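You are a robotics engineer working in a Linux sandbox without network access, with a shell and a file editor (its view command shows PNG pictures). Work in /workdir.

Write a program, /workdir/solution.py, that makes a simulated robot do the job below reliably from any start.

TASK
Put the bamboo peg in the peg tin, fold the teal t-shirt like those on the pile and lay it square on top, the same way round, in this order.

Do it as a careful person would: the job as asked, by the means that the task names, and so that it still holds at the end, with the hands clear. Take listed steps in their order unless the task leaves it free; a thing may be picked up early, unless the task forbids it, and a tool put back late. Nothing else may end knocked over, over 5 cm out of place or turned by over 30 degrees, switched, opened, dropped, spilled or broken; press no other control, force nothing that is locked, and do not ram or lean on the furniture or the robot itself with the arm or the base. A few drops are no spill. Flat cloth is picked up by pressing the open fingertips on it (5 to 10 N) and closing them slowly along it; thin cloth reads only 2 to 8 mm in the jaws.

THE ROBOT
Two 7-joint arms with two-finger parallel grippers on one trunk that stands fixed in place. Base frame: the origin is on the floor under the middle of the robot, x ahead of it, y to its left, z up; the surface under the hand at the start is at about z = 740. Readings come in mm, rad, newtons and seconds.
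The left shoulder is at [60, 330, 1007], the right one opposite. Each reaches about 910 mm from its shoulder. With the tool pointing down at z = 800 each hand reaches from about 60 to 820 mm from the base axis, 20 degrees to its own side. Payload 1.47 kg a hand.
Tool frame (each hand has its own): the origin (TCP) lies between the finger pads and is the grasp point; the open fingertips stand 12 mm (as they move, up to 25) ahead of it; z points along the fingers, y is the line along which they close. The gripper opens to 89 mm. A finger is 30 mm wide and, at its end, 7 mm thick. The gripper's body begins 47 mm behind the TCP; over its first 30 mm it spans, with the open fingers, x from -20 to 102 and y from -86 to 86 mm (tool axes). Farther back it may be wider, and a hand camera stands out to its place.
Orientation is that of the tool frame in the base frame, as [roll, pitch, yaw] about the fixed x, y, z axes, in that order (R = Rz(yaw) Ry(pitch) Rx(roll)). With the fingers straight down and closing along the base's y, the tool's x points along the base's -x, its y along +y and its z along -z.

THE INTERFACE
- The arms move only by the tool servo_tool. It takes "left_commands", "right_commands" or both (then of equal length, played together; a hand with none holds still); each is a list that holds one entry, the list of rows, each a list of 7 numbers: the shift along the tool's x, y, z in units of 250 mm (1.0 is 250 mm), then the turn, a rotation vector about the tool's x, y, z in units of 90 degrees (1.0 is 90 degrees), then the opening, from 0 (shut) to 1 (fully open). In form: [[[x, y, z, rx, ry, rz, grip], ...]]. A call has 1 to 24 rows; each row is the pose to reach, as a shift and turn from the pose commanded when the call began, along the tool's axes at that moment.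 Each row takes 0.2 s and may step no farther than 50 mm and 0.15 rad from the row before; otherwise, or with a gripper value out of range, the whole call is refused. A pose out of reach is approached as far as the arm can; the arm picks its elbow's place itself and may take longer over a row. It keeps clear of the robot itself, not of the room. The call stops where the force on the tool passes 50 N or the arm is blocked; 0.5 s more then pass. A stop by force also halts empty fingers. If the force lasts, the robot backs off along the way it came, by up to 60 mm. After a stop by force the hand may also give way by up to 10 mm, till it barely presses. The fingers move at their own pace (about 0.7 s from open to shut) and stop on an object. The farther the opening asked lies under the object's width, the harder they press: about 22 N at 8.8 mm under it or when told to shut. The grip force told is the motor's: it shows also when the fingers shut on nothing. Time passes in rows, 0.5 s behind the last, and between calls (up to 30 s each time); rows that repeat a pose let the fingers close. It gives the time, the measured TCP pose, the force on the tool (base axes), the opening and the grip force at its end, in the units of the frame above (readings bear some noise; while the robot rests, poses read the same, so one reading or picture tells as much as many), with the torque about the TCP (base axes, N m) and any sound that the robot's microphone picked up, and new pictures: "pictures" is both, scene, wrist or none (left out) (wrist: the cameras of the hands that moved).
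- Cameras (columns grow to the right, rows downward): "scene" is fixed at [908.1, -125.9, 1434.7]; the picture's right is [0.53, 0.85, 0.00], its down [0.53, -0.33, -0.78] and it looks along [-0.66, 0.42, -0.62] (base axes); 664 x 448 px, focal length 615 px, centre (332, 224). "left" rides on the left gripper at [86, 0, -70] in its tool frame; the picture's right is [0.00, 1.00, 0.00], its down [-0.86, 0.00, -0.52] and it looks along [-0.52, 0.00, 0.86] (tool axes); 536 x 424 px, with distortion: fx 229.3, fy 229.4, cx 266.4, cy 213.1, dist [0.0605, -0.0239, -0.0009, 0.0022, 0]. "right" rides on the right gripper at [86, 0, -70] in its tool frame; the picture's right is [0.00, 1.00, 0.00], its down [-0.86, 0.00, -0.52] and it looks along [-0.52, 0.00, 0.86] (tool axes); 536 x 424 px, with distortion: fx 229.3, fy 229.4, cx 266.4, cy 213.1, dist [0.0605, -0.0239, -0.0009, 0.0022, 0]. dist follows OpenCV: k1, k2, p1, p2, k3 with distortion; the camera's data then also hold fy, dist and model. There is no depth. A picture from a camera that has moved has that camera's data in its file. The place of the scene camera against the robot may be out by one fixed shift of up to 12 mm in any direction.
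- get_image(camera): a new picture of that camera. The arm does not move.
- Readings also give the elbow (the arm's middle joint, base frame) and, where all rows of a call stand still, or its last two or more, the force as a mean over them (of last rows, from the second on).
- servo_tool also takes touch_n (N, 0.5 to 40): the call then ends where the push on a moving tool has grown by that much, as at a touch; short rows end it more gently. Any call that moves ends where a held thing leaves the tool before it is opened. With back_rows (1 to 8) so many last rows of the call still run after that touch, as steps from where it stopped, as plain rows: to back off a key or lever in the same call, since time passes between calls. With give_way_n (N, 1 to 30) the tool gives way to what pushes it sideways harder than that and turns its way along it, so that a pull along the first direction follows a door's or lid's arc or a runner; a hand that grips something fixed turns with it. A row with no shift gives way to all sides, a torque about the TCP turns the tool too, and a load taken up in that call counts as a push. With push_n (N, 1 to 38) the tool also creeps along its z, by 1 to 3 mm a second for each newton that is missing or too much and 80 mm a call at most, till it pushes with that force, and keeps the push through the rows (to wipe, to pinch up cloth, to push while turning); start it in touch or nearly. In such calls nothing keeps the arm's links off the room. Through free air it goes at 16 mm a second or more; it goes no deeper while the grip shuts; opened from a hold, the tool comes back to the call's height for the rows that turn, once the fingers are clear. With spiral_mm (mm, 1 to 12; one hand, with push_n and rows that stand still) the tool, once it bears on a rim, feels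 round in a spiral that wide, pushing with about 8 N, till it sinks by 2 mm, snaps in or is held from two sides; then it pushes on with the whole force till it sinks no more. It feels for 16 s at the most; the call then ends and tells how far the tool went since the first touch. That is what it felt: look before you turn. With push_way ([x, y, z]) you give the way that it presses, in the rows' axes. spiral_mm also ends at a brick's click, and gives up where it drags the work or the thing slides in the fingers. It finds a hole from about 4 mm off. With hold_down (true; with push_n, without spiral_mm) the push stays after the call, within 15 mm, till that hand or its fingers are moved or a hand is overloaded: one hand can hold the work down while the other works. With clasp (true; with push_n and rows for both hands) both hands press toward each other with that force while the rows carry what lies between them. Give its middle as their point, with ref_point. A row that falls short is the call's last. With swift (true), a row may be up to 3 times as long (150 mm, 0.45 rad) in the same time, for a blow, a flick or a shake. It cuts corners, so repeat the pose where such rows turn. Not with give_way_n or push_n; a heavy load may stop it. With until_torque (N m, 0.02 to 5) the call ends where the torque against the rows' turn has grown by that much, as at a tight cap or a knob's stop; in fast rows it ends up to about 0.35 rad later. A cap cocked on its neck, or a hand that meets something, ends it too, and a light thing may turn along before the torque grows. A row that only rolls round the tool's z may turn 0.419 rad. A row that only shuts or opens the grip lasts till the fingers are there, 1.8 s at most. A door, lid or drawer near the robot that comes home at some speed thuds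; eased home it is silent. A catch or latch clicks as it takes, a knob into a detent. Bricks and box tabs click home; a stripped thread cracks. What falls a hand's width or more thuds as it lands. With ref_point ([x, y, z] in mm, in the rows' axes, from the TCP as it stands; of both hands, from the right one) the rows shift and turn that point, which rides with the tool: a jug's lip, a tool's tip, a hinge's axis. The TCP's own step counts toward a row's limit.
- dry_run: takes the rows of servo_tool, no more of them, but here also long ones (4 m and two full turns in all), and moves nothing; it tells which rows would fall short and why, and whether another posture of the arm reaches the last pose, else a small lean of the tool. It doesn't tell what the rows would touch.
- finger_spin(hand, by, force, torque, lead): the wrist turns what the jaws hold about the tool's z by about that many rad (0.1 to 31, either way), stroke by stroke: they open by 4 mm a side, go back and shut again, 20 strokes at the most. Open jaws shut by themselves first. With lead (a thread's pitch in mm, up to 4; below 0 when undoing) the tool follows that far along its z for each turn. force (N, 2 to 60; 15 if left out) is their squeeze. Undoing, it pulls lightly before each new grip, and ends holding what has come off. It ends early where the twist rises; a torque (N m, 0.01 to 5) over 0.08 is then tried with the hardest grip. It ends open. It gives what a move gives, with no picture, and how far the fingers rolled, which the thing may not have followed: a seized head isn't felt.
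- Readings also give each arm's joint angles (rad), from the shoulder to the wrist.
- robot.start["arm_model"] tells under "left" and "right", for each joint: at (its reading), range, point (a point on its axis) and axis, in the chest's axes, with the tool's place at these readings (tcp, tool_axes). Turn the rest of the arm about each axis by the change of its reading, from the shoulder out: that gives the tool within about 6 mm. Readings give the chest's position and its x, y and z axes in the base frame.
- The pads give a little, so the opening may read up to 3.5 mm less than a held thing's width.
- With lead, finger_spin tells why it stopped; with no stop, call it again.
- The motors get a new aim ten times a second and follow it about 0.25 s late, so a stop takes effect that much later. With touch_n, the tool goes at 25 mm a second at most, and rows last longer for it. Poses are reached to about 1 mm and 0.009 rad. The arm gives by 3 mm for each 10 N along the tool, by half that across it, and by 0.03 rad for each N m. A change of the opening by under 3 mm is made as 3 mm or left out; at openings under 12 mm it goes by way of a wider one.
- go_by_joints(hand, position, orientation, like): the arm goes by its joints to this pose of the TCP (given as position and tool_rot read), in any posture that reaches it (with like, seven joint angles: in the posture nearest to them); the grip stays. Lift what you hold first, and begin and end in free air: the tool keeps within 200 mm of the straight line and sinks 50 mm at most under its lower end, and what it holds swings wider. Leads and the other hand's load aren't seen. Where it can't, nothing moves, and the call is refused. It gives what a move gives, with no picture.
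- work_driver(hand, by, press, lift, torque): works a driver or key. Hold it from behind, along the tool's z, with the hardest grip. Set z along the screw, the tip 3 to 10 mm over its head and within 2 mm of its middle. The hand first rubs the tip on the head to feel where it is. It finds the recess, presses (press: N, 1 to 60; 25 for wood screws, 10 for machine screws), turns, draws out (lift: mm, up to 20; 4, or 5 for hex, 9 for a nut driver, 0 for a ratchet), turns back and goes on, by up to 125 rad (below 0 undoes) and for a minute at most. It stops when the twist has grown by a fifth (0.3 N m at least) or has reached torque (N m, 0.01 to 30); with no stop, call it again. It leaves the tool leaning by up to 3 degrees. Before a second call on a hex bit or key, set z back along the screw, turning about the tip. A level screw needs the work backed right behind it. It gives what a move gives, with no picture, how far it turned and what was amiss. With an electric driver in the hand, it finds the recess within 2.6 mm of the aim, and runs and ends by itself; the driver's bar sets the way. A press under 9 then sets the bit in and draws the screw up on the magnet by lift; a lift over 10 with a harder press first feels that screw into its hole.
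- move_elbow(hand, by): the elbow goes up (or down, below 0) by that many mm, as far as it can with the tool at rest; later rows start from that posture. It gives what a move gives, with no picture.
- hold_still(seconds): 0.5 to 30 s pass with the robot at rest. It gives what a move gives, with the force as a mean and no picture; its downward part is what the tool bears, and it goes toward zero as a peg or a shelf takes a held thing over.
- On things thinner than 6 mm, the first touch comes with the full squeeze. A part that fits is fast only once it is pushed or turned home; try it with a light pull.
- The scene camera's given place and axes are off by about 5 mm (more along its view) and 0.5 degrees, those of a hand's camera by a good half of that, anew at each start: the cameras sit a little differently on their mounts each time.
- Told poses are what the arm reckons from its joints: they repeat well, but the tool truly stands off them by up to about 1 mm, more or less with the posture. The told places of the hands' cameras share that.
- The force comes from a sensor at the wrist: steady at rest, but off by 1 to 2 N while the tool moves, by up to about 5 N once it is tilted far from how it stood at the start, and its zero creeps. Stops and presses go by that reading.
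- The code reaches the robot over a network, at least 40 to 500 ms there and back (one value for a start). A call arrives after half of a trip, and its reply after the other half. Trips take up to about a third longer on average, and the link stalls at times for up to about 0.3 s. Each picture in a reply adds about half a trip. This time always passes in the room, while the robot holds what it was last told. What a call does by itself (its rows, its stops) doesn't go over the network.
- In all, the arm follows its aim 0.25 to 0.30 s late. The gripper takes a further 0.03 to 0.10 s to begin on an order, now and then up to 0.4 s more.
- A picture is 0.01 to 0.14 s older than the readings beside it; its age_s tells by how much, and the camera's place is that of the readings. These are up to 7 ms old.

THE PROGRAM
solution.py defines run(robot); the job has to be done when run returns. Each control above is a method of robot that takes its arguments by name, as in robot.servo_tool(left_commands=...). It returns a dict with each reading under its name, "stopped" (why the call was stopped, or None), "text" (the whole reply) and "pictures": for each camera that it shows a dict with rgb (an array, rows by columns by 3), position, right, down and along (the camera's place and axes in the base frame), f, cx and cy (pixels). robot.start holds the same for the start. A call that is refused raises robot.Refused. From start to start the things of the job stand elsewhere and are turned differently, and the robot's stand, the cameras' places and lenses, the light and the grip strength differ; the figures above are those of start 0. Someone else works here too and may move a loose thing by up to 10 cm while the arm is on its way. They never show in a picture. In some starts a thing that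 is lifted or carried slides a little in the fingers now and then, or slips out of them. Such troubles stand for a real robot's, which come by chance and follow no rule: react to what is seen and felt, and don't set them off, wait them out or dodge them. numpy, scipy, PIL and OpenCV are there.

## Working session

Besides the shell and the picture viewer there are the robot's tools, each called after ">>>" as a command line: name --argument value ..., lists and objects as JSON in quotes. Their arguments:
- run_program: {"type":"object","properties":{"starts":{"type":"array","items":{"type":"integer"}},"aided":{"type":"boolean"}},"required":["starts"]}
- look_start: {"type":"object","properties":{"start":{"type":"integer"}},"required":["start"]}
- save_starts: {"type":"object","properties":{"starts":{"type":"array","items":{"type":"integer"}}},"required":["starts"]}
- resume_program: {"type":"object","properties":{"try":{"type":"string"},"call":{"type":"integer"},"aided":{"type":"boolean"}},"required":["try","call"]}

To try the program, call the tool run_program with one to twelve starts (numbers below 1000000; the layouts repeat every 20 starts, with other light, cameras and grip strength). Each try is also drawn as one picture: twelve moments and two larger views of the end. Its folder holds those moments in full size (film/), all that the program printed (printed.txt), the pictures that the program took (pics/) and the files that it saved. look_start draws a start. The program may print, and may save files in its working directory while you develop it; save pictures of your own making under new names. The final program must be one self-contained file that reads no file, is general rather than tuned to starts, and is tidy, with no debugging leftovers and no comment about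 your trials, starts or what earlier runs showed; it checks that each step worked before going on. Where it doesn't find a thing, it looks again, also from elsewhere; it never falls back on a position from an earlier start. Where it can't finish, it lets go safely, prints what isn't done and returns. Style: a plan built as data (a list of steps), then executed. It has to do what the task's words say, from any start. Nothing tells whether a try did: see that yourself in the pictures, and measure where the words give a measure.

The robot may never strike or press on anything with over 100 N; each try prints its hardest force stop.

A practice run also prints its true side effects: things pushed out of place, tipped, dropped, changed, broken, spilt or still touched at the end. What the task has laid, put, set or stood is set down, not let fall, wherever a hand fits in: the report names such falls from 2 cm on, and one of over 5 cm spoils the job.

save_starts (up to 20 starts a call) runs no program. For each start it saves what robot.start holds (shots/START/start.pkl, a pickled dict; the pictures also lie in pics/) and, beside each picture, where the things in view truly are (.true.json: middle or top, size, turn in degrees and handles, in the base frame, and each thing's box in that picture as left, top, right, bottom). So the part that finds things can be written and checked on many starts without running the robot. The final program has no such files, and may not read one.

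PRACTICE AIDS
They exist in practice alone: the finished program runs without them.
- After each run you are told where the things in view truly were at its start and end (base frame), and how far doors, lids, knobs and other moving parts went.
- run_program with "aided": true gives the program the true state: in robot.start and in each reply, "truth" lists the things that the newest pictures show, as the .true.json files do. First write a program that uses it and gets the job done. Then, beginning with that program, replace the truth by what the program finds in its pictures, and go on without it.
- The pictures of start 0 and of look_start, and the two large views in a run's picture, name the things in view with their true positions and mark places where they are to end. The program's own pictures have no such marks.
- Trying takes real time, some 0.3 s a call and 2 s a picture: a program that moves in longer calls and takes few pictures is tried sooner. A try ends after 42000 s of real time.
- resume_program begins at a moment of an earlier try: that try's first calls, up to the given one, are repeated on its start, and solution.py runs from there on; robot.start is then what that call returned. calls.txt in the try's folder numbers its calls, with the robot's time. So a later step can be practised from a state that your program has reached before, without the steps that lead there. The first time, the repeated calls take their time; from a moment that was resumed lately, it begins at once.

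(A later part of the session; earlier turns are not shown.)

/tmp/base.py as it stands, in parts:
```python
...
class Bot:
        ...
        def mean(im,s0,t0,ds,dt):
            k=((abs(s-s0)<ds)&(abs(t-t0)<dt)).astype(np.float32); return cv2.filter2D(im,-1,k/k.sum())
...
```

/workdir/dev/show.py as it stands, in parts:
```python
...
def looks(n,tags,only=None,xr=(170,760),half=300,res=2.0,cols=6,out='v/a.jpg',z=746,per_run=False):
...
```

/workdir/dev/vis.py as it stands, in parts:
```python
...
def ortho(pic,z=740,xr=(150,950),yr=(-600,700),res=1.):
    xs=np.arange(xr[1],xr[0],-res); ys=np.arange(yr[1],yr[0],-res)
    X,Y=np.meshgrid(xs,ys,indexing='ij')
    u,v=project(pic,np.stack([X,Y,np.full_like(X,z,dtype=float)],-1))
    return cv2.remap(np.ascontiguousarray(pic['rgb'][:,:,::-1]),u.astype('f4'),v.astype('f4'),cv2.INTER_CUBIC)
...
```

```bash
cd /workdir; cat dev/things.py dev/common.py dev/show.py
```

```text
PEG,TIN,PILE=(80,17,16),(124,89,40),(224,182,20)
BOARD=(260,210,9)
def rect(pose,size,grow=0.): return place(pose,np.array([(1,1),(1,-1),(-1,-1),(-1,1)])*(np.array(size[:2])/2+grow))
def blobs(mask,least):
    lab,n=ndimage.label(mask)
    return [lab==i for i in range(1,n+1) if np.count_nonzero(lab==i)*RES**2>least]
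def box_of(mask):
    mid,size,a=cv2.minAreaRect(np.c_[GX[mask],GY[mask]].astype(np.float32))
    return np.array([*mid,a+90*(size[1]>size[0])]),np.sort(size)[::-1]+RES
def fit_box(pic,mask,pose,size,base=TABLE):
    """Pose of an upright box whose outline best covers the mask's blob, and the share that it misses."""
    def outline(x):
        u,v=project(pic,[(*p,z) for p in rect(x,size) for z in (base,base+size[2])])
        return cv2.fillConvexPoly(np.zeros(mask.shape,np.uint8),cv2.convexHull(np.round(np.c_[u,v]*8).astype(np.int32)),1,shift=3)[:CLEAR_ROWS]>0
    lab=ndimage.label(mask[:CLEAR_ROWS])[0]; ids=lab[outline(pose)&(lab>0)]
    if not len(ids): return pose,1.
    hull=cv2.convexHull(cv2.findNonZero((lab==np.bincount(ids).argmax()).astype(np.uint8)))
    seen=cv2.fillConvexPoly(np.zeros(lab.shape,np.uint8),hull,1)>0
    for step in (10,3):
        o=optimize.minimize(lambda x:np.count_nonzero(outline(x)^seen)/seen.sum(),pose,method='Nelder-Mead',options=dict(initial_simplex=np.vstack([pose,pose+np.eye(3)*step]),xatol=.3,fatol=1e-3))
        pose=o.x
    return pose,o.fun
def yellow_mask(rgb):
    r,g,b=np.moveaxis(cv2.GaussianBlur(rgb.astype(np.float32),(0,0),1.0)+5,-1,0); wood=(r>1.1*g)&(g>35)
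    tone=np.log(g/b)-0.8*np.log(r/g)
    return ndimage.binary_opening((tone>np.median(tone[wood])+0.3)&(r>0.95*g)&(g>25))
def nearest(pics,xy): return min(pics,key=lambda p:np.linalg.norm((p['position']+300*p['along'])[:2]-xy))
def find_tin(pics):
    found=[]
    for m in blobs(yellow_mask(mosaic(pics,TABLE+25)[0]),3000):
        pose=box_of(m)[0]; pic=nearest(pics,pose[:2])
        found+=[fit_box(pic,yellow_mask(pic['rgb']),pose+[0,0,a],TIN) for a in (0,90)]
    pose,miss=min(found,key=lambda f:f[1],default=(None,1))
    log('      tin',pose,round(miss,3))
    return pose if miss<0.22 else None
def find_peg(pics,z=TABLE+12):
    rgb,seen=mosaic(pics,z); light=np.log(rgb[...,0]+12); light[~seen|(tealness(rgb)>0.04)|(GX<195)]=0
    hidden=(light==0).astype(np.float32); best=(0,None); x,y=np.mgrid[-28:29,-28:29]*RES
    for a in range(0,180,10):
        s,t=x*unit(a)[0]+y*unit(a)[1],y*unit(a)[0]-x*unit(a)[1]
        def mean(im,s0,t0,ds,dt):
            k=((abs(s-s0)<ds)&(abs(t-t0)<dt)).astype(np.float32); return cv2.filter2D(im,-1,k/k.sum())
        dark=np.max([mean(light,s0,0,7,6) for s0 in (-30,-15,15,30)],axis=0)
        round_=np.min([mean(light,s0,t0,18,3) for s0 in (-20,20) for t0 in (-18,18)]+[mean(light,s0,0,3,7) for s0 in (-49,49)],axis=0)
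        score=np.where(mean(hidden,0,0,40,8)>0.01,0,round_-dark); k=np.unravel_index(score.argmax(),score.shape)
        if score[k]>best[0]: best=(score[k],np.array([GX[k],GY[k],a]),(round_[k]+dark[k])/2)
    log('      peg',best)
    if best[0]<0.15: return None
    m=fill(rect(best[1],PEG,7))&(light<best[2]); p=np.c_[GX[m],GY[m]]
    axis=np.linalg.eigh(np.cov(p.T))[1][:,1]; s=(p-p.mean(0))@axis
    return np.array([*(p.mean(0)+axis*(s.min()+s.max())/2),np.degrees(np.arctan2(axis[1],axis[0]))])
def pale_mask(rgb,teal):
    r,g,b=np.moveaxis(rgb.astype(np.float32),-1,0)
    return (b>0.72*r)&(r>1.6*np.median(r[teal]))&~teal
def whole_cloth(rgb):
    teal=cloth_mask(rgb)
    if not teal.any(): return teal
    return ndimage.binary_opening(ndimage.binary_fill_holes(teal|(pale_mask(rgb,teal)&ndimage.binary_closing(teal,iterations=10))))
def find_pile(pics):
    """Pose of the pile; its angle points from the print to the collar."""
    rgb=mosaic(pics,TABLE+48)[0]; teal=cloth_mask(rgb); found=[]
    for m in blobs(whole_cloth(rgb),25000):
        pose=box_of(m)[0]; pic=nearest(pics,pose[:2]); white=pale_mask(rgb,teal)&ndimage.binary_erosion(m,iterations=3)
        if white.sum()*RES**2<1000: continue
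        away=pose[:2]-[GX[white].mean(),GY[white].mean()]; pose[2]=max(pose[2]+np.arange(4)*90,key=lambda a:unit(a)@away)
        found.append(fit_box(pic,whole_cloth(pic['rgb']),pose,PILE,TABLE+26))
    pose,miss=min(found,key=lambda f:f[1],default=(None,1))
    log('      pile',pose,round(miss,3))
    if miss>0.2: return None
    return np.array([*pose[:2],wrap(pose[2])])
def wrap(a,mid=0.,period=360.): return mid+(a-mid+period/2)%period-period/2
def cloth_outline(pics,pile,z=TABLE+5):
    """Footprint of the loose shirt: what every picture that shows a spot takes for cloth."""
    out=np.ones(GX.shape,bool); once=np.zeros(GX.shape,bool)
    for pic in pics:
        u,v=project(pic,np.dstack([GX,GY,np.full(GX.shape,z)])); seen=(u>1)&(u<pic['rgb'].shape[1]-2)&(v>1)&(v<CLEAR_ROWS)
        m=cv2.remap(whole_cloth(pic['rgb'][:CLEAR_ROWS+4]).astype(np.float32),u.astype('f4'),v.astype('f4'),cv2.INTER_LINEAR)>0.5
        out&=m|~seen; once|=seen
    out&=once&~fill(rect(pile,PILE,14))
    return max(blobs(ndimage.binary_opening(out,iterations=2),4000),key=np.sum,default=None)
def corners(mask,reach=36.):
    """Tips of the outline, most promising first, each with the way into the cloth."""
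    p=dense(contour(mask),3.); k=int(reach/3); mid=np.array([GX[mask].mean(),GY[mask].mean()])
    inward=sum(np.roll(p,j,0) for j in range(-k,k+1))/(2*k+1)-p; sharp=np.linalg.norm(inward,axis=1); inward/=sharp[:,None]+1e-6
    convex=mask[tuple(np.round(cells(p+inward*8)).astype(int).clip(0,np.array(GX.shape)-1).T)]
    tips=np.nonzero(convex&(sharp==ndimage.maximum_filter1d(sharp,k+1,mode='wrap'))&(sharp>5))[0]
    score=np.linalg.norm(p-mid,axis=1)+4*sharp-0.2*(p-mid)[:,1]
    return [(p[i],inward[i],score[i]) for i in tips[np.argsort(-score[tips])]]
def colour_gains(pic):
    """Gains that give the table's wood one standard colour, whatever the camera's cast and exposure."""
    u,v=project(pic,np.dstack([GX,GY,np.full(GX.shape,TABLE)])[50::4,::4]); ok=(u>0)&(u<pic['rgb'].shape[1]-1)&(v>0)&(v<CLEAR_ROWS)
    c=pic['rgb'][v[ok].astype(int),u[ok].astype(int)].astype(float)
    return np.array([165,117,75])/np.median(c[c[:,0]>1.1*c[:,1]],axis=0)
def balanced(pic,gains): return {**pic,'rgb':(pic['rgb']*gains).clip(0,255).astype(np.uint8)}
def by_joints(b,h,q):
    p,R=frame(q); psi=heading(h,q); k=1 if h=='left' else -1
    like=[-k*np.radians(psi),0.1,0,1.8,0,1.3,k*np.radians(q[3]+180-psi)]
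    b.last=b.r.go_by_joints(hand=h,position=list(map(float,p)),orientation=list(map(float,Rot.from_matrix(R).as_euler('xyz'))),like=list(map(float,like)))
    b.q[h]=mod(q,g=b.q[h][6]); b.sync(h); b.say('joints')
def pics(b): return [balanced(p,b.gains[c]) for c,p in b.last['pictures'].items() if c!='scene']
def width(b,h): return b.last[h+'_grip_width']
def angle(v): return np.degrees(np.arctan2(v[1],v[0]))
def gap(pose,size,p):
    d=p-pose[:2]; q=np.abs(np.stack([d@unit(pose[2]),d@unit(pose[2]+90)],-1))-np.array(size[:2])/2
    return np.linalg.norm(np.maximum(q,0),axis=-1)+np.minimum(q.max(-1),0)
def free_spot(pile,tin):
    pts=np.vstack([dense(OUTLINE,15.),[(s,t) for s in range(60,420,60) for t in (-110,-55,0,55,110)]])
    def merit(pose):
        p=place(pose,pts)
        return min(gap(pile,BOARD,p).min(),gap(tin,TIN,p).min(),45)-0.5*abs(pose[2])-0.03*abs(pose[1])+0.25*pose[0]
    return max((np.array([x,y,a],float) for x in (210,225,240) for y in range(-100,220,8) for a in (-8,-4,0,4,8)),key=merit)
def survey(b):
    by_joints(b,'left',P((470,330,1170),-180)); by_joints(b,'right',P((470,-230,1170),-180))
    b.move(left=mod(b.q['left'],g=1),right=mod(b.q['right'],g=1),tag='survey',pictures='wrist')
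    b.gains={h:colour_gains(b.last['pictures'][h]) for h in HANDS}; V=pics(b)
    b.tin,b.pile=find_tin(V),find_pile(V); b.spot=free_spot(b.pile,b.tin); log('spot',b.spot)
    return V
def look(b,tag,x=490):
    c=b.spot[1]
    b.move(**{h:[mod(b.q[h],z=max(b.q[h][2],860)),P((x,c+k*150,1150),-180,g=1)] for h,k in (('left',1),('right',-1))},tag=tag,pictures='both')
    return pics(b)
def tip_rise(g): return np.interp(g*89,[0,22,44,67,89],[24.5,25.3,23.7,19.5,12.2])-TIP
def pinch(b,tag,z=739.5,**T):
    """T: hand -> (pose with opening, unit vector to the finger that stays put, or zeros)."""
    b.move(**{h:[mod(b.q[h],z=max(b.q[h][2],830),g=q[6]),mod(q,z=830)] for h,(q,n) in T.items()},tag=tag+'_pre'); rows={}
    for h,(q,n) in T.items():
        q=eased(h,mod(q,z=z)); g=q[6]; n=np.asarray(n,float)
        rows[h]=[mod(q,z=a) for a in (790,760,748)]+[mod(q,dz=tip_rise(g))]*2
        rows[h]+=[mod(q,dz=tip_rise(g*f),g=g*max(f-.25,0),d=n*g*42*(1-f)) for f in (1,.75,.5,.25,0)]+[mod(q,g=0,d=n*g*42)]
    b.play(rows,tag+'_close',pictures='wrist')
def arc(q0,p1,h,n=8,lean=None,yaw=None):
    q1=mod(q0,lean=lean,yaw=yaw); q1[:3]=p1; out=[]
    for t in np.linspace(0,np.pi,n+1)[1:]:
        q=q0+(q1-q0)*(1-np.cos(t))/2; q[3:6]=(q0+(q1-q0)*t/np.pi)[3:6]; q[2]+=h*np.sin(t); out.append(q)
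    return out
def release(b,tag,g=0.4,pictures='wrist',**D):
    b.move(**{h:[mod(b.q[h],g=g,d=np.array(d)*f,dz=z) for f,z in ((.15,0),(.3,0),(.6,1),(.9,8),(1,40),(1,80))] for h,d in D.items()},tag=tag,pictures=pictures)
def hang(b,V,how):
    tip,n,_=corners(cloth_outline(V,b.pile))[0]; yaw=wrap(angle(n),-200,360) if 0 else wrap(angle(n),heading('right',tip)-180); xy=tip+n*19; log('corner',tip,n,yaw)
    top=np.array([430,-10,1470 if how=='rot' else 1400.]); zl=top[2]-470
    b.move(left=[P((430,330,1100),-135,g=1),P((340,top[1]+270,zl),-90,(0,-75),.8)],right=P((*xy,900),yaw,g=.55),tag='turn')
    pinch(b,'heap',z=740,right=(P((*xy,0),yaw,g=.55),(0,0)))
    if how=='rot': way=[P((*xy,980),yaw),P((440,top[1],1200),-200,(0,15)),P((430,top[1],1380),-100,(0,50)),P(top,-90,(0,80))]
    else: way=[P((*xy,980),yaw),P((440,top[1],1200),-270,(0,15)),P(top,-270,(0,45))]
    b.move(right=way,tag='lift',hold=4); b.last=b.r.hold_still(seconds=1.0)
    return top
def catch(b,top):
    def shot(tag): return balanced(b.snap('left',tag),b.gains['left'])
    A=shot('hangA'); b.move(left=mod(b.q['left'],d=(170,0)),tag='hangB',pictures='both'); B=pics(b)[0]
    found=[meet(A['position'],d1,B['position'],d2) for d1,_ in hanging_tips(A,top) for d2,_ in hanging_tips(B,top)]
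    found=[p for p,g in found if g<14 and np.linalg.norm(p[:2]-top[:2])<150]; log('tips',found)
    own=b.own(); true=own[:2][own[:2,2].argmin()]; p=min(found,key=lambda p:p[2]) if found else true
    if FAKE: p=true=top-[40,-50,485]
    if np.linalg.norm(p-true)>35: log('   CHEAT',p,true); p=true
    z=frame(P(p,-90,(0,-75)))[1][:,2]; up=(top-p)/np.linalg.norm(top-p)
    b.move(left=P(p+up*18-z*90,-90,(0,-75),.8),tag='near',pictures='wrist'); C=pics(b)[0]
    near=[C['position']+d*((p-C['position'])@d) for d,_ in hanging_tips(C,top)]; near=[x for x in near if np.linalg.norm(x-p)<30]
    if near: p=min(near,key=lambda x:np.linalg.norm(x-p))
    log('aim',p,'true',b.own()[:2][b.own()[:2,2].argmin()])
    q=P(p+up*18+z*17,-90,(0,-75),.8); b.move(left=[q,mod(q,dz=.3),*[mod(q,g=0,dz=.3*i) for i in range(4)]],tag='catch',pictures='wrist')
    return np.linalg.norm(p+up*18-top)
def lay_across(b,span):
    R0,L0=b.q['right'],b.q['left']; edge=rect(b.pile,BOARD)[:,1].max(); c=max(b.spot[1]+20,edge+40+span/2); way=[[],[]]; m0=(R0[:3]+L0[:3])/2
    for f in (0.25,0.5,0.75,1):
        u=np.array([0,-np.sin(f*np.pi/2),np.cos(f*np.pi/2)])*(span-25)/2; m=m0+(np.array([470,c,1170])-m0)*f-[0,0,25*np.sin(f*np.pi)]
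        way[0].append(P(m-u,L0[3],(0,L0[5]+(-35-L0[5])*f))); way[1].append(P(m+u,R0[3],(0,R0[5]+(35-R0[5])*f)))
    b.move(left=way[0],right=way[1],tag='spread',pictures='scene'); w=span/2-3
    path=[(610,1070,30),(600,960,20),(460,825,10),(300,762,5)]
    b.move(left=[P((x,c+w,z),L0[3],(0,-t)) for x,z,t in path],right=[P((x,c-w,z),R0[3],(0,t)) for x,z,t in path],tag='lay1')
    release(b,'rel1',g=.45,pictures=None,left=(0,15),right=(0,-12))
def top_edge(t): return np.interp(abs(t),HALF[3:7,1],HALF[3:7,0])
def shoulder_lay(b,V,tg):
    m=cloth_outline(V,b.pile); err,pose,fold=fit_shirt(m); log('fit',round(err,3),pose,fold)
    if FAKE: pose,fold=np.array([480,b.spot[1]-130,140.]),None
    G=[]
    for k in (1,-1):
        e=np.array([top_edge(tg),k*tg]); p,p2=folded(fold,place(pose,[e+[5,0],e+[25,0]])); G.append((p,(p2-p)/np.linalg.norm(p2-p)))
    G.sort(key=lambda g:heading('right',g[0])*0+g[0][1]+0.3*g[0][0],reverse=True); a=angle(G[0][0]-G[1][0])-90
    pinch(b,'shoulders',**{h:(P((*p,0),wrap(angle(n)+90,-90+a,180),g=.5),n) for h,(p,n) in zip(HANDS,G)})
    sg=top_edge(tg)+26; S=b.spot; L=428-sg; mid=(b.q['left'][:2]+b.q['right'][:2])/2
    def both(xy,z,a,lean): return [P((*(xy+unit(a+90)*k*(tg-1)),z),-90+a,unit(a)*lean) for k in (1,-1)]
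    def on(s,z,lean): return both(place(S,(s,0)),z,S[2],lean)
    way=[both(mid,860,a,0),both(mid+[30,0],1040,a*.7,0),on(330,740+L+40,10),on(455,740+L+25,20)]
    b.move(left=[w[0] for w in way],right=[w[1] for w in way],tag='shup',pictures='scene',hold=2)
    way=[on(450,740+L-50,20),on(400,740+L-150,15),on(240,830,5),on(sg+50,765,0),on(sg,750,0)]
    b.move(left=[w[0] for w in way],right=[w[1] for w in way],tag='lay2',speed=40,pictures='both')
    return sg
def local(pose,xy): d=np.asarray(xy)-pose[:2]; return np.stack([d@unit(pose[2]),d@unit(pose[2]+90)],-1)
def profile(b,V,pose):
    m=cloth_outline(V,b.pile,TABLE+8); st=local(pose,np.c_[GX[m],GY[m]])
    log('profile s',st[:,0].min().round(),st[:,0].max().round(),[(s,int(st[k,1].min()),int(st[k,1].max())) for s in (50,120,190,260,330,400) for k in [abs(st[:,0]-s)<4] if k.any()])
    return st
import sys,glob,os; sys.path.insert(0,'/workdir/dev')
from vis import *
def tile(ims,cols):
    h=max(i.shape[0] for i in ims); w=max(i.shape[1] for i in ims)
    ims=[cv2.copyMakeBorder(i,0,h-i.shape[0],0,w-i.shape[1],0) for i in ims]
    ims+=[np.zeros_like(ims[0])]*(-len(ims)%cols)
    return np.vstack([np.hstack(ims[i:i+cols]) for i in range(0,len(ims),cols)])
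def lab(im,t): 
    im=np.ascontiguousarray(im); cv2.putText(im,t,(4,im.shape[0]-6),0,0.5,(0,0,0),3); cv2.putText(im,t,(4,im.shape[0]-6),0,0.5,(0,255,255),1); return im
def runs(n): return sorted(glob.glob(f'/workdir/runs/{int(n):03d}_*'),key=lambda d:int(d.split('start')[1].split('_')[0]))
def obs(d,tag): return [load(f) for f in sorted(glob.glob(f'{d}/obs_*_{tag}.pkl'))]
def bgr(p,s=1): 
    im=p['rgb'][:,:,::-1].copy(); return im if s==1 else cv2.resize(im,None,fx=s,fy=s,interpolation=cv2.INTER_AREA if s<1 else cv2.INTER_CUBIC)
def shirt(o):
    for t in o.get('truth') or []:
        if t['name']=='teal t-shirt' and 'own_corners' in t: return t
def stage(n,tags,cam='right',xr=(180,720),half=270,res=2.0,cols=6,out='v/a.jpg',only=None,z=745):
    ims=[]
    for tag in tags:
      for d in runs(n):
        s=int(d.split('start')[1].split('_')[0])
        if only and s not in only: continue
        o=obs(d,tag)
        if not o: ims.append(lab(np.zeros((50,50,3),'u1'),str(s))); continue
        o=o[-1]; t=shirt(o); c=t['centre'][1] if t else 50; yr=(int(c-half),int(c+half))
        im=ortho(o['pictures'][cam],z=z,xr=xr,yr=yr,res=res)
        if t:
            for k,p in enumerate(t['own_corners']+[t['neck']]): cv2.putText(im,'HHSSN'[k],(int((yr[1]-p[1])/res)-4,int((xr[1]-p[0])/res)+4),0,0.35,(0,0,255),1)
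        ims.append(lab(im,f'{s} {tag}'))
    cv2.imwrite(out,tile(ims,cols))
def seq(d,items,s=0.6,cols=5,out='v/a.jpg'):
    ims=[]
    for f in sorted(glob.glob(f'{d}/obs_*.pkl')):
        tag=os.path.basename(f)[8:-4]
        for t,c in items:
            if t==tag:
                o=load(f)
                for cam in c.split():
                    if cam in o['pictures']:
                        im=bgr(o['pictures'][cam]); im=cv2.resize(im,(int(536*s),int(424*s)),interpolation=cv2.INTER_AREA)
                        ims.append(lab(im,f"{d.split('start')[1]} {os.path.basename(f)[5:7]} {tag} {cam}"))
    if out: cv2.imwrite(out,tile(ims,cols))
    return ims
def looks(n,tags,only=None,xr=(170,760),half=300,res=2.0,cols=6,out='v/a.jpg',z=746,per_run=False):
    ims=[]; R=[d for d in runs(n) if not only or int(d.split('start')[1].split('_')[0]) in only]
    for d,tag in ([(d,t) for d in R for t in tags] if per_run else [(d,t) for t in tags for d in R]):
        s=d.split('start')[1]; o=obs(d,tag)
        if not o: ims.append(lab(np.zeros((50,90,3),'u1'),s)); continue
        o=o[-1]; t=shirt(o); c=(o['left_position'][1]+o['right_position'][1])/2; yr=(int(c-half),int(c+half))
        A,B=[ortho(o['pictures'][k],z=z,xr=xr,yr=yr,res=res) for k in('left','right')]; A=(A*min(1.6,120/A[:,:,1].mean())).clip(0,255).astype('u1'); B=(B*min(1.6,120/B[:,:,1].mean())).clip(0,255).astype('u1')
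        im=np.hstack([A[:,:A.shape[1]//2],B[:,A.shape[1]//2:]])
        if t:
            for k,p in enumerate(t['own_corners']+[t['neck']]): cv2.putText(im,'HHSsN'[k],(int((yr[1]-p[1])/res)-4,int((xr[1]-p[0])/res)+4),0,0.35,(0,0,255),1)
        ims.append(lab(im,f'{s} {tag}'))
    cv2.imwrite(out,tile(ims,cols))
```

```bash
cd /workdir; python3 -c "
import sys; sys.path.insert(0,'dev')
from show import *
looks(8,['look1','look2','look3','look4'],only=[240,201,205,209,229],per_run=True,cols=4,res=1.8)
"; cat runs/008_start240/log.txt | cut -c1-260; ls runs/008_start240 runs/008_start240/film
```

```text
(-1, 'rot', 'new', 'cuff', 88, (18, 0.6))
1 [joints] t=3.6 wall=7 l:[470, 330, 1170] F[0.0, 0.0, 0.0] w88.9 r:[462, 22, 1024] F[0.0, -0.2, 0.0] w88.9 
2 [joints] t=7.6 wall=14 l:[470, 330, 1170] F[0.2, 0.2, -0.1] w88.9 r:[470, -231, 1170] F[0.2, -0.2, 0.3] w88.9 
3 [survey] t=8.7 wall=19 l:[470, 330, 1170] F[0.2, 0.0, 0.2] w88.9 r:[470, -231, 1170] F[0.0, -0.2, 0.1] w88.9 
      obs 0 own [[324, 110, 741], [396, 118, 741], [452, 16, 741], [348, 191, 741]] neck [487.0, 92.0, 745.0] open 0.21 top 851.0
      tin [519.2 446.4  64. ] 0.083
      pile [ 388.5 -372.3  335.8] 0.117
spot [240.  68.   0.]
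spot [235.7  44.5 -12. ]
corners [(array([447.8,  -1.7]), 188), (array([391.9,  10.7]), 157), (array([499.8,  79.5]), 143), (array([304.7, 165.8]), 141), (array([335.5, 210.2]), 139)]
4 [turn] t=15.1 wall=30 l:[342, 199, 920] F[0.2, 0.0, 0.1] w40.3 r:[356, -264, 1051] F[0.1, -1.4, -0.8] w70.7 
5 [turn] t=16.4 wall=34 l:[342, 198, 920] F[0.1, 0.1, 0.2] w40.3 r:[339, -250, 1040] F[0.0, -1.5, -1.0] w70.7 
6 [heap_pre] t=17.8 wall=37 l:[343, 197, 830] F[0.3, 0.0, -0.3] w40.3 r:[339, -250, 1040] F[0.2, -1.6, -0.7] w70.7 
7 [heap_close] t=21.9 wall=163 l:[345, 196, 743] F[-1.3, -1.6, 10.8] w4.6 r:[339, -250, 1040] F[-0.1, -1.3, -0.9] w70.7 
      obs 1 own [[324, 111, 741], [396, 118, 741], [452, 16, 741], [350, 189, 749]] neck [487.0, 92.0, 745.0] open 0.19 top 850.0
8 [lift] t=27.8 wall=375 l:[435, 5, 1284] F[0.4, -0.1, -0.7] w3.4 r:[339, -250, 1040] F[-0.2, -1.4, -1.0] w70.7 
9 [lift] t=32.3 wall=516 l:[430, 10, 1470] F[0.4, 0.0, -0.5] w3.4 r:[339, -250, 1040] F[-0.1, -1.5, -0.9] w70.7 
10 [hang0] t=33.5 wall=549 l:[430, 10, 1470] F[0.4, -0.1, -0.7] w3.4 r:[340, -250, 1040] F[-0.2, -1.1, -0.9] w70.7 
      obs 2 own [[397, 37, 1203], [471, -37, 1036], [444, 3, 1041], [430, 18, 1462]] neck [383.0, 36.0, 1237.0] open 0.12 top 1485.0
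11 [hang1] t=35.3 wall=596 l:[430, 10, 1470] F[0.0, 0.2, -0.6] w3.4 r:[381, -230, 900] F[-0.2, -1.4, -0.9] w70.7 
      obs 3 own [[398, 36, 1203], [473, -37, 1037], [445, 3, 1041], [429, 18, 1462]] neck [383.0, 35.0, 1237.0] open 0.12 top 1485.0
12 [hang2] t=37.8 wall=660 l:[430, 10, 1470] F[0.2, -0.1, -0.6] w3.4 r:[450, -230, 990] F[0.1, -1.6, -0.9] w70.7 
      obs 4 own [[397, 36, 1203], [472, -37, 1036], [444, 3, 1041], [430, 18, 1462]] neck [382.0, 36.0, 1237.0] open 0.12 top 1485.0
13 [near] t=39.5 wall=704 l:[430, 10, 1470] F[0.1, -0.2, -0.5] w3.4 r:[471, -123, 1024] F[0.0, -1.5, -0.9] w70.7 
      obs 5 own [[397, 36, 1203], [472, -37, 1036], [445, 3, 1040], [430, 18, 1462]] neck [383.0, 35.0, 1237.0] open 0.12 top 1485.0
14 [catch] t=43.4 wall=791 l:[430, 10, 1470] F[0.3, -0.2, -0.5] w3.4 r:[471, -21, 1046] F[-0.2, -1.4, -1.0] w2.3 
      obs 6 own [[397, 34, 1202], [471, -32, 1030], [446, 3, 1040], [430, 18, 1462]] neck [382.0, 35.0, 1237.0] open 0.11 top 1485.0
span 424.55330348772884
15 [lay1] t=49.3 wall=982 l:[412, 262, 803] F[0.7, -1.2, 0.3] w3.4 r:[412, -156, 795] F[0.1, 1.3, -0.1] w2.3 
16 [lay1] t=50.5 wall=1033 l:[335, 261, 761] F[0.1, -1.4, 0.4] w3.4 r:[335, -157, 757] F[0.1, 1.4, -0.1] w2.3 
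17 [rel1] t=52.6 wall=1096 l:[335, 273, 842] F[0.6, 0.3, 0.2] w39.5 r:[335, -173, 837] F[-0.1, -0.1, 0.3] w40.3 
18 [look1] t=57.1 wall=1109 l:[520, 220, 1149] F[0.2, 0.1, 0.0] w88.9 r:[521, -77, 1149] F[-0.1, -0.3, -0.1] w88.9 
      obs 7 own [[452, 54, 742], [298, -139, 751], [620, -17, 750], [333, 297, 758]] neck [548.0, 229.0, 742.0] open 0.68 top 780.0
fit 0.119 [546.6 248.6 218.3] [ 168.  -277.1]
axis -141.69329649405654
      snap [617.1 -18.1] [ -3.2 -12.1]
      snap [ 311.8 -144.6] [-15.6   4.8]
19 [over] t=63.3 wall=1121 l:[596, -28, 880] F[0.1, 0.3, 0.0] w39.9 r:[307, -125, 880] F[0.0, -0.2, 0.0] w40.3 
20 [side_pre] t=64.9 wall=1125 l:[597, -28, 830] F[0.2, 0.0, -0.1] w39.9 r:[308, -126, 830] F[0.1, -0.1, -0.1] w40.3 
21 [side_close] t=72.9 wall=1316 l:[595, -11, 742] F[0.3, -0.8, 3.9] w2.7 r:[301, -109, 742] F[0.9, -3.3, 13.4] w2.7 
      obs 8 own [[452, 53, 742], [289, -118, 754], [611, -9, 746], [332, 296, 758]] neck [549.0, 225.0, 742.0] open 0.66 top 780.0
ds 295.3420089368506 model 297.428
22 [sideup] t=78.8 wall=1633 l:[411, 212, 1241] F[0.0, -0.1, 0.3] w2.3 r:[587, -17, 1154] F[-0.4, -0.8, -0.1] w2.7 
23 [sideup] t=81.4 wall=1707 l:[406, 280, 1232] F[0.1, 0.0, -0.3] w1.9 r:[676, 160, 1148] F[-0.6, -0.9, -0.2] w2.7 
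      obs 9 own [[685, 167, 850], [682, 151, 1164], [389, 283, 1236], [411, 271, 761]] neck [354.0, 255.0, 976.0] open 0.13 top 1241.0
24 [sidelay] t=86.9 wall=1787 l:[305, -182, 835] F[0.1, 0.3, 0.0] w1.9 r:[609, -176, 785] F[-0.4, -0.4, -0.1] w2.7 
      obs 10 own [[671, 95, 742], [623, -181, 797], [288, -179, 838], [401, 224, 743]] neck [274.0, 38.0, 744.0] open 0.81 top 843.0
25 [flap1] t=90.5 wall=1846 l:[356, 56, 752] F[0.1, -0.3, 0.2] w1.9 r:[628, -87, 753] F[0.4, 0.0, 0.7] w2.7 
      obs 11 own [[671, 95, 742], [644, -85, 763], [339, 60, 755], [401, 224, 743]] neck [273.0, 38.0, 745.0] open 0.66 top 780.0
26 [flap1_rel] t=93.2 wall=1904 l:[361, 84, 832] F[0.3, 0.2, -0.1] w35.3 r:[634, -60, 835] F[-0.1, 0.1, 1.0] w36.1 
27 [look2] t=96.1 wall=1911 l:[490, 149, 1150] F[0.1, -0.1, -0.1] w88.9 r:[490, -150, 1149] F[-0.1, -0.2, 0.3] w88.9 
      obs 12 own [[678, 96, 742], [646, -62, 755], [347, 78, 758], [402, 227, 744]] neck [274.0, 60.0, 745.0] open 0.66 top 778.0
profile s 29.0 425.0 [(50, -75, 104), (120, -77, 226), (190, -80, 202), (260, -83, 163), (330, -87, 158), (400, -81, 148)]
pose [217.3  74.9 -16.9] planned [235.7  44.5 -12. ]
      snap [396.  285.1] [-15.8 -39.2]
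28 [flap2_pre] t=101.2 wall=1920 l:[405, 269, 830] F[0.3, 0.0, 0.2] w40.3 r:[654, 108, 828] F[-0.2, -0.6, 0.0] w39.9 
29 [flap2_close] t=104.7 wall=1975 l:[392, 258, 741] F[1.0, 0.6, 3.8] w0.0 r:[652, 92, 744] F[-0.1, 1.1, 5.0] w2.3 
      obs 13 own [[674, 88, 743], [651, -61, 755], [347, 78, 758], [412, 224, 746]] neck [274.0, 60.0, 746.0] open 0.66 top 778.0
30 [flap22_pre] t=106.6 wall=2015 l:[398, 264, 829] F[0.1, 0.2, 0.1] w39.9 r:[652, 92, 744] F[-0.8, -0.2, 6.0] w2.3 
31 [flap22_close] t=109.9 wall=2088 l:[388, 253, 742] F[1.8, 2.0, 9.5] w1.1 r:[652, 92, 744] F[-0.3, 0.2, 5.4] w2.3 
      obs 14 own [[674, 87, 743], [651, -61, 755], [348, 78, 758], [408, 228, 744]] neck [274.0, 60.0, 746.0] open 0.66 top 778.0
32 [flap2] t=114.5 wall=2246 l:[309, 7, 751] F[0.3, 0.5, 1.0] w0.0 r:[622, 0, 749] F[-0.2, -0.5, 0.2] w2.3 
      obs 15 own [[644, -3, 745], [651, -61, 755], [346, 77, 757], [337, 25, 755]] neck [274.0, 60.0, 745.0] open 0.47 top 794.0
33 [flap2_rel] t=117.2 wall=2322 l:[301, -20, 831] F[0.5, 0.3, 0.2] w35.3 r:[614, -27, 829] F[-0.2, -0.6, -0.2] w35.3 
34 [look3] t=120.8 wall=2331 l:[490, 148, 1149] F[0.0, 0.2, 0.4] w88.9 r:[491, -150, 1151] F[0.0, 0.0, 0.2] w88.9 
      obs 16 own [[638, -29, 751], [647, -73, 761], [329, 60, 754], [334, 17, 760]] neck [261.0, 35.0, 747.0] open 0.46 top 790.0
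profile s 48.0 457.0 [(50, -9, 38), (120, -114, 66), (190, -100, 74), (260, -91, 75), (330, -85, 78), (400, -81, 77)]
35 [end_pre] t=126.4 wall=2341 l:[655, 1, 831] F[0.3, -0.1, 0.2] w44.8 r:[620, -110, 830] F[-0.3, -0.3, -0.2] w44.5 
36 [end_close] t=129.8 wall=2399 l:[636, 7, 746] F[1.7, -0.4, 5.4] w3.4 r:[603, -104, 745] F[0.3, -0.8, 4.1] w4.9 
      obs 17 own [[638, -20, 760], [623, -96, 768], [336, 59, 754], [342, 16, 761]] neck [266.0, 38.0, 747.0] open 0.45 top 789.0
37 [half] t=134.7 wall=2506 l:[320, 83, 777] F[0.3, -0.1, 0.5] w3.0 r:[286, -28, 766] F[0.0, -0.5, 0.2] w4.6 
    !! left hand out of reach, approached as far as the arm can: row 12 (row 12: joint 3, 7 at its end (1 is at the shoulder); short by 11.0 mm and 0.017 rad)
      obs 18 own [[304, 59, 786], [298, -16, 794], [336, 59, 753], [340, 17, 754]] neck [266.0, 38.0, 748.0] open 0.24 top 795.0
38 [half_rel] t=138.0 wall=2564 l:[294, 92, 856] F[0.0, 0.2, 0.3] w35.3 r:[259, -20, 845] F[-0.3, -0.5, 0.1] w35.7 
39 [look4] t=141.9 wall=2573 l:[398, 151, 1150] F[0.0, 0.2, 0.2] w88.9 r:[400, -149, 1150] F[-0.1, -0.2, -0.1] w88.9 
      obs 19 own [[293, 59, 756], [249, 21, 750], [336, 59, 753], [340, 17, 755]] neck [266.0, 38.0, 747.0] open 0.25 top 793.0
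profile s 52.0 253.0 [(50, -64, 13), (120, -113, 72), (190, -102, 80)]
40 [packet_pre] t=146.6 wall=2582 l:[300, 93, 819] F[0.3, 0.0, 0.5] w52.8 r:[265, -19, 819] F[-0.7, -0.4, 0.1] w53.6 
41 [packet_close] t=152.3 wall=2718 l:[319, 87, 750] F[-1.3, 0.5, 5.1] w6.8 r:[285, -23, 748] F[-1.4, -0.6, 2.9] w6.8 
      obs 20 own [[299, 61, 763], [278, -3, 754], [338, 59, 750], [342, 17, 755]] neck [287.0, 33.0, 754.0] open 0.22 top 790.0
42 [packetup] t=155.6 wall=2813 l:[421, 57, 976] F[0.0, -0.1, -0.2] w6.5 r:[387, -55, 978] F[-0.2, -0.3, -0.2] w6.5 
      obs 21 own [[409, 26, 993], [382, -37, 987], [404, 41, 928], [406, 0, 914]] neck [388.0, 4.0, 977.0] open 0.1 top 1005.0
43 [overpile] t=159.5 wall=2924 l:[308, -273, 978] F[0.3, 0.3, 0.0] w6.5 r:[259, -378, 977] F[-0.1, -0.3, 0.0] w6.5 
      obs 22 own [[292, -303, 994], [256, -360, 987], [291, -285, 925], [289, -327, 913]] neck [268.0, -321.0, 977.0] open 0.1 top 1004.0
44 [place] t=163.0 wall=3108 l:[461, -342, 808] F[1.1, -0.7, 1.8] w6.5 r:[413, -448, 807] F[0.2, -0.1, 1.7] w6.5 
      obs 23 own [[444, -361, 833], [414, -432, 820], [396, -334, 817], [387, -372, 804]] neck [423.0, -389.0, 816.0] open 0.23 top 842.0
45 [place_rel] t=165.7 wall=3264 l:[501, -361, 886] F[-0.1, -0.2, -0.5] w44.5 r:[453, -466, 887] F[-0.2, -0.3, -0.3] w44.5 
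      obs 24 own [[479, -400, 820], [463, -453, 816], [397, -334, 817], [387, -372, 805]] neck [456.0, -413.0, 823.0] open 0.27 top 839.0
46 [final] t=169.8 wall=3283 l:[525, -71, 900] F[0.3, 0.0, 0.2] w88.9 r:[408, -380, 1060] F[-0.1, -0.4, 0.0] w88.9 
      obs 25 own [[479, -400, 820], [463, -453, 816], [397, -334, 817], [387, -372, 805]] neck [456.0, -413.0, 823.0] open 0.27 top 838.0
runs/008_start240:
calls.txt
film
film.png
log.txt
obs_000_survey.pkl
obs_001_heap_close.pkl
obs_002_hang0.pkl
obs_003_hang1.pkl
obs_004_hang2.pkl
obs_005_near.pkl
obs_006_catch.pkl
obs_007_look1.pkl
obs_008_side_close.pkl
obs_009_sideup.pkl
obs_010_sidelay.pkl
obs_011_flap1.pkl
obs_012_look2.pkl
obs_013_flap2_close.pkl
obs_014_flap22_close.pkl
obs_015_flap2.pkl
obs_016_look3.pkl
obs_017_end_close.pkl
obs_018_half.pkl
obs_019_look4.pkl
obs_020_packet_close.pkl
obs_021_packetup.pkl
obs_022_overpile.pkl
obs_023_place.pkl
obs_024_place_rel.pkl
obs_025_final.pkl
pics
printed.txt
solution.py

runs/008_start240/film:
00_0s.png
01_15s.png
02_33s.png
03_49s.png
04_73s.png
05_81s.png
06_96s.png
07_114s.png
08_135s.png
09_152s.png
10_163s.png
11_170s.pngTraceback (most recent call last):
  File "<string>", line 4, in <module>
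    looks(8,['look1','look2','look3','look4'],only=[240,201,205,209,229],per_run=True,cols=4,res=1.8)
    ~~~~~^^^^^^^^^^^^^^^^^^^^^^^^^^^^^^^^^^^^^^^^^^^^^^^^^^^^^^^^^^^^^^^^^^^^^^^^^^^^^^^^^^^^^^^^^^^^
  File "/workdir/dev/show.py", line 50, in looks
    A,B=[ortho(o['pictures'][k],z=z,xr=xr,yr=yr,res=res) for k in('left','right')]; A=(A*min(1.6,120/A[:,:,1].mean())).clip(0,255).astype('u1'); B=(B*min(1.6,120/B[:,:,1].mean())).clip(0,255).astype('u1')
               ~~~~~~~~~~~~~^^^
KeyError: 'left'
```

View /workdir/v/a.jpg

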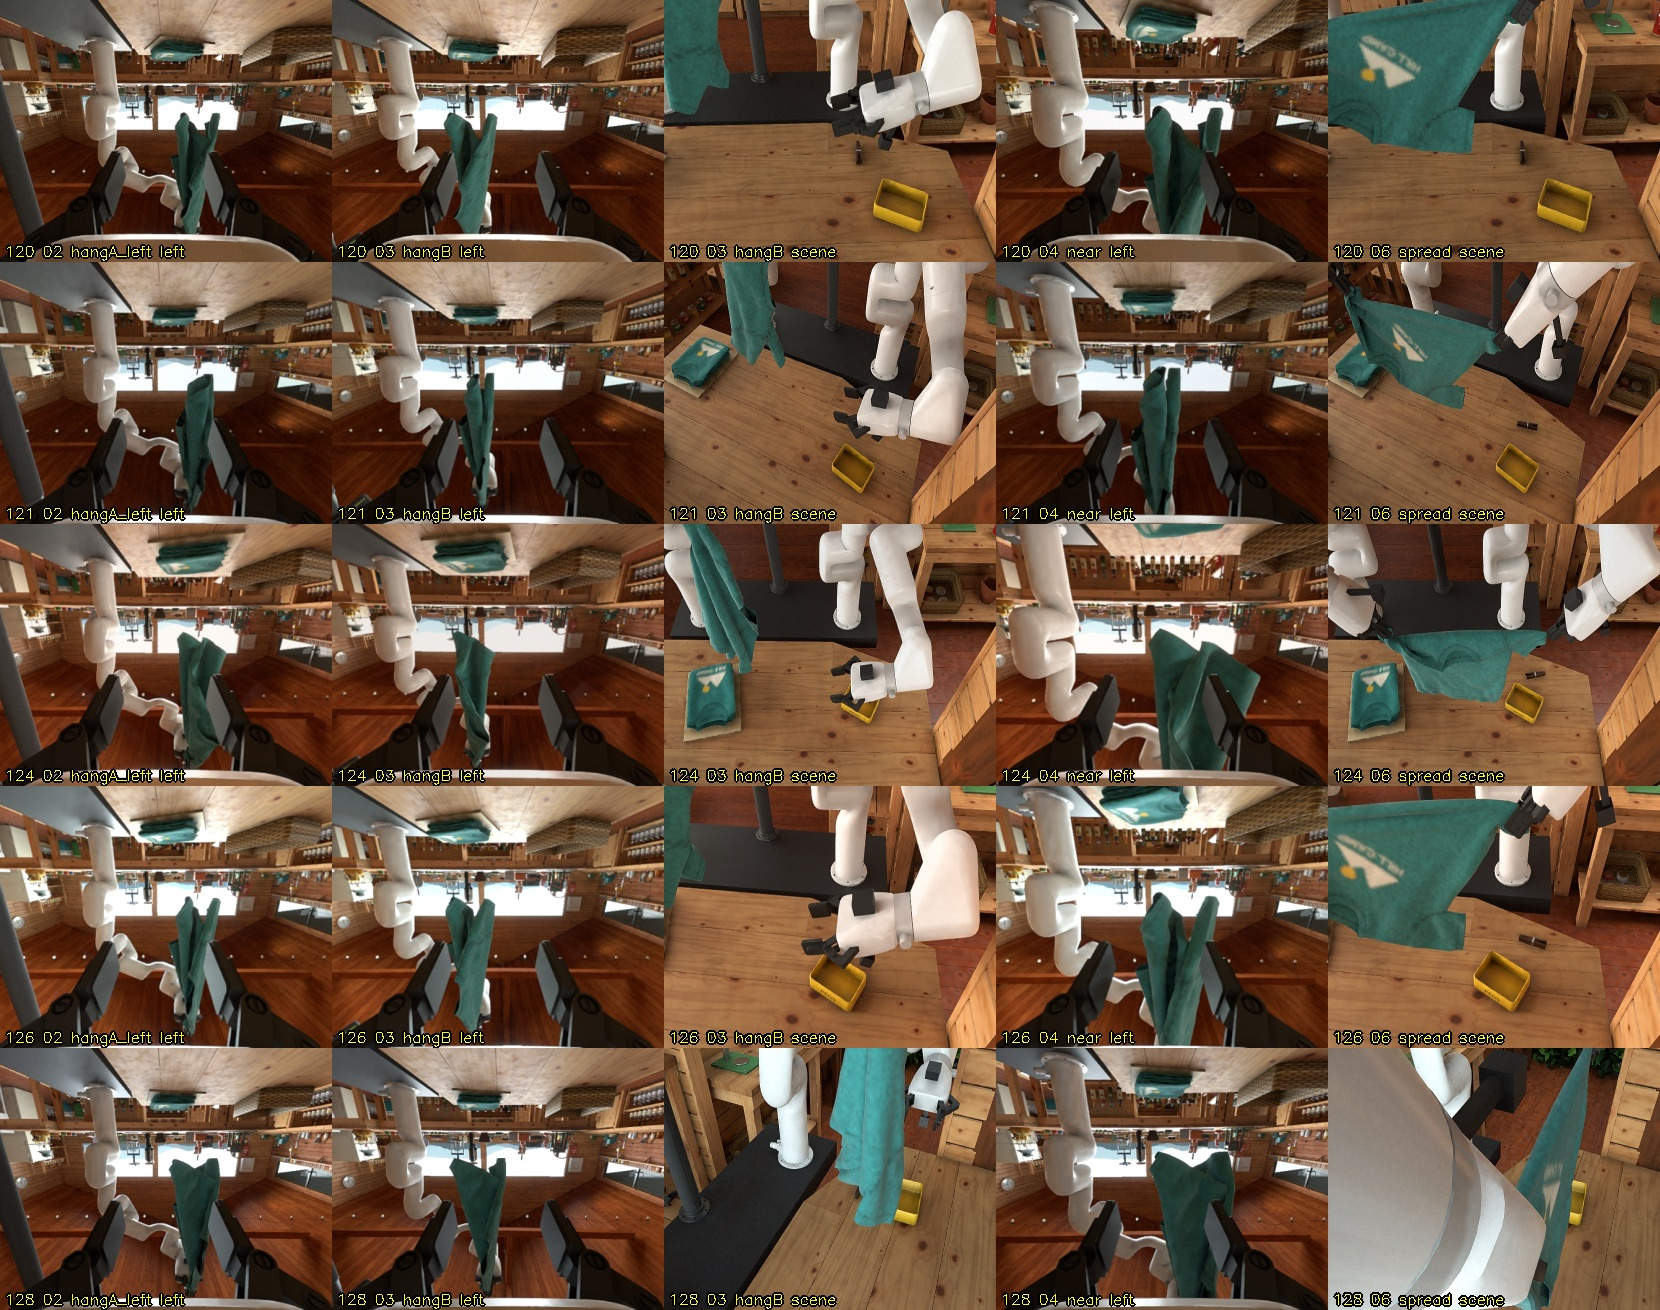

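```bash
cd /workdir; python3 - <<'E'
import re
s=open('dev/show.py').read()
s=s.replace("ortho(o['pictures'][k],z=z,xr=xr,yr=yr,res=res) for k in('left','right')","ortho(o['pictures'].get(k) or o['pictures'].get('left') or o['pictures']['right'],z=z,xr=xr,yr=yr,res=res) for k in('left','right')")
s=s.replace("c=(o['left_position'][1]+o['right_position'][1])/2; yr","c=np.mean([o[h+'_position'][1] for h in ('left','right') if h in o['pictures']]); yr")
open('dev/show.py','w').write(s)
E
python3 -c "
import sys; sys.path.insert(0,'dev')
from show import *
looks(8,['look1','look2','look3','look4'],only=[240,201,205,209,229],per_run=True,cols=4,res=1.6)
"
```

```text
(no output)
```

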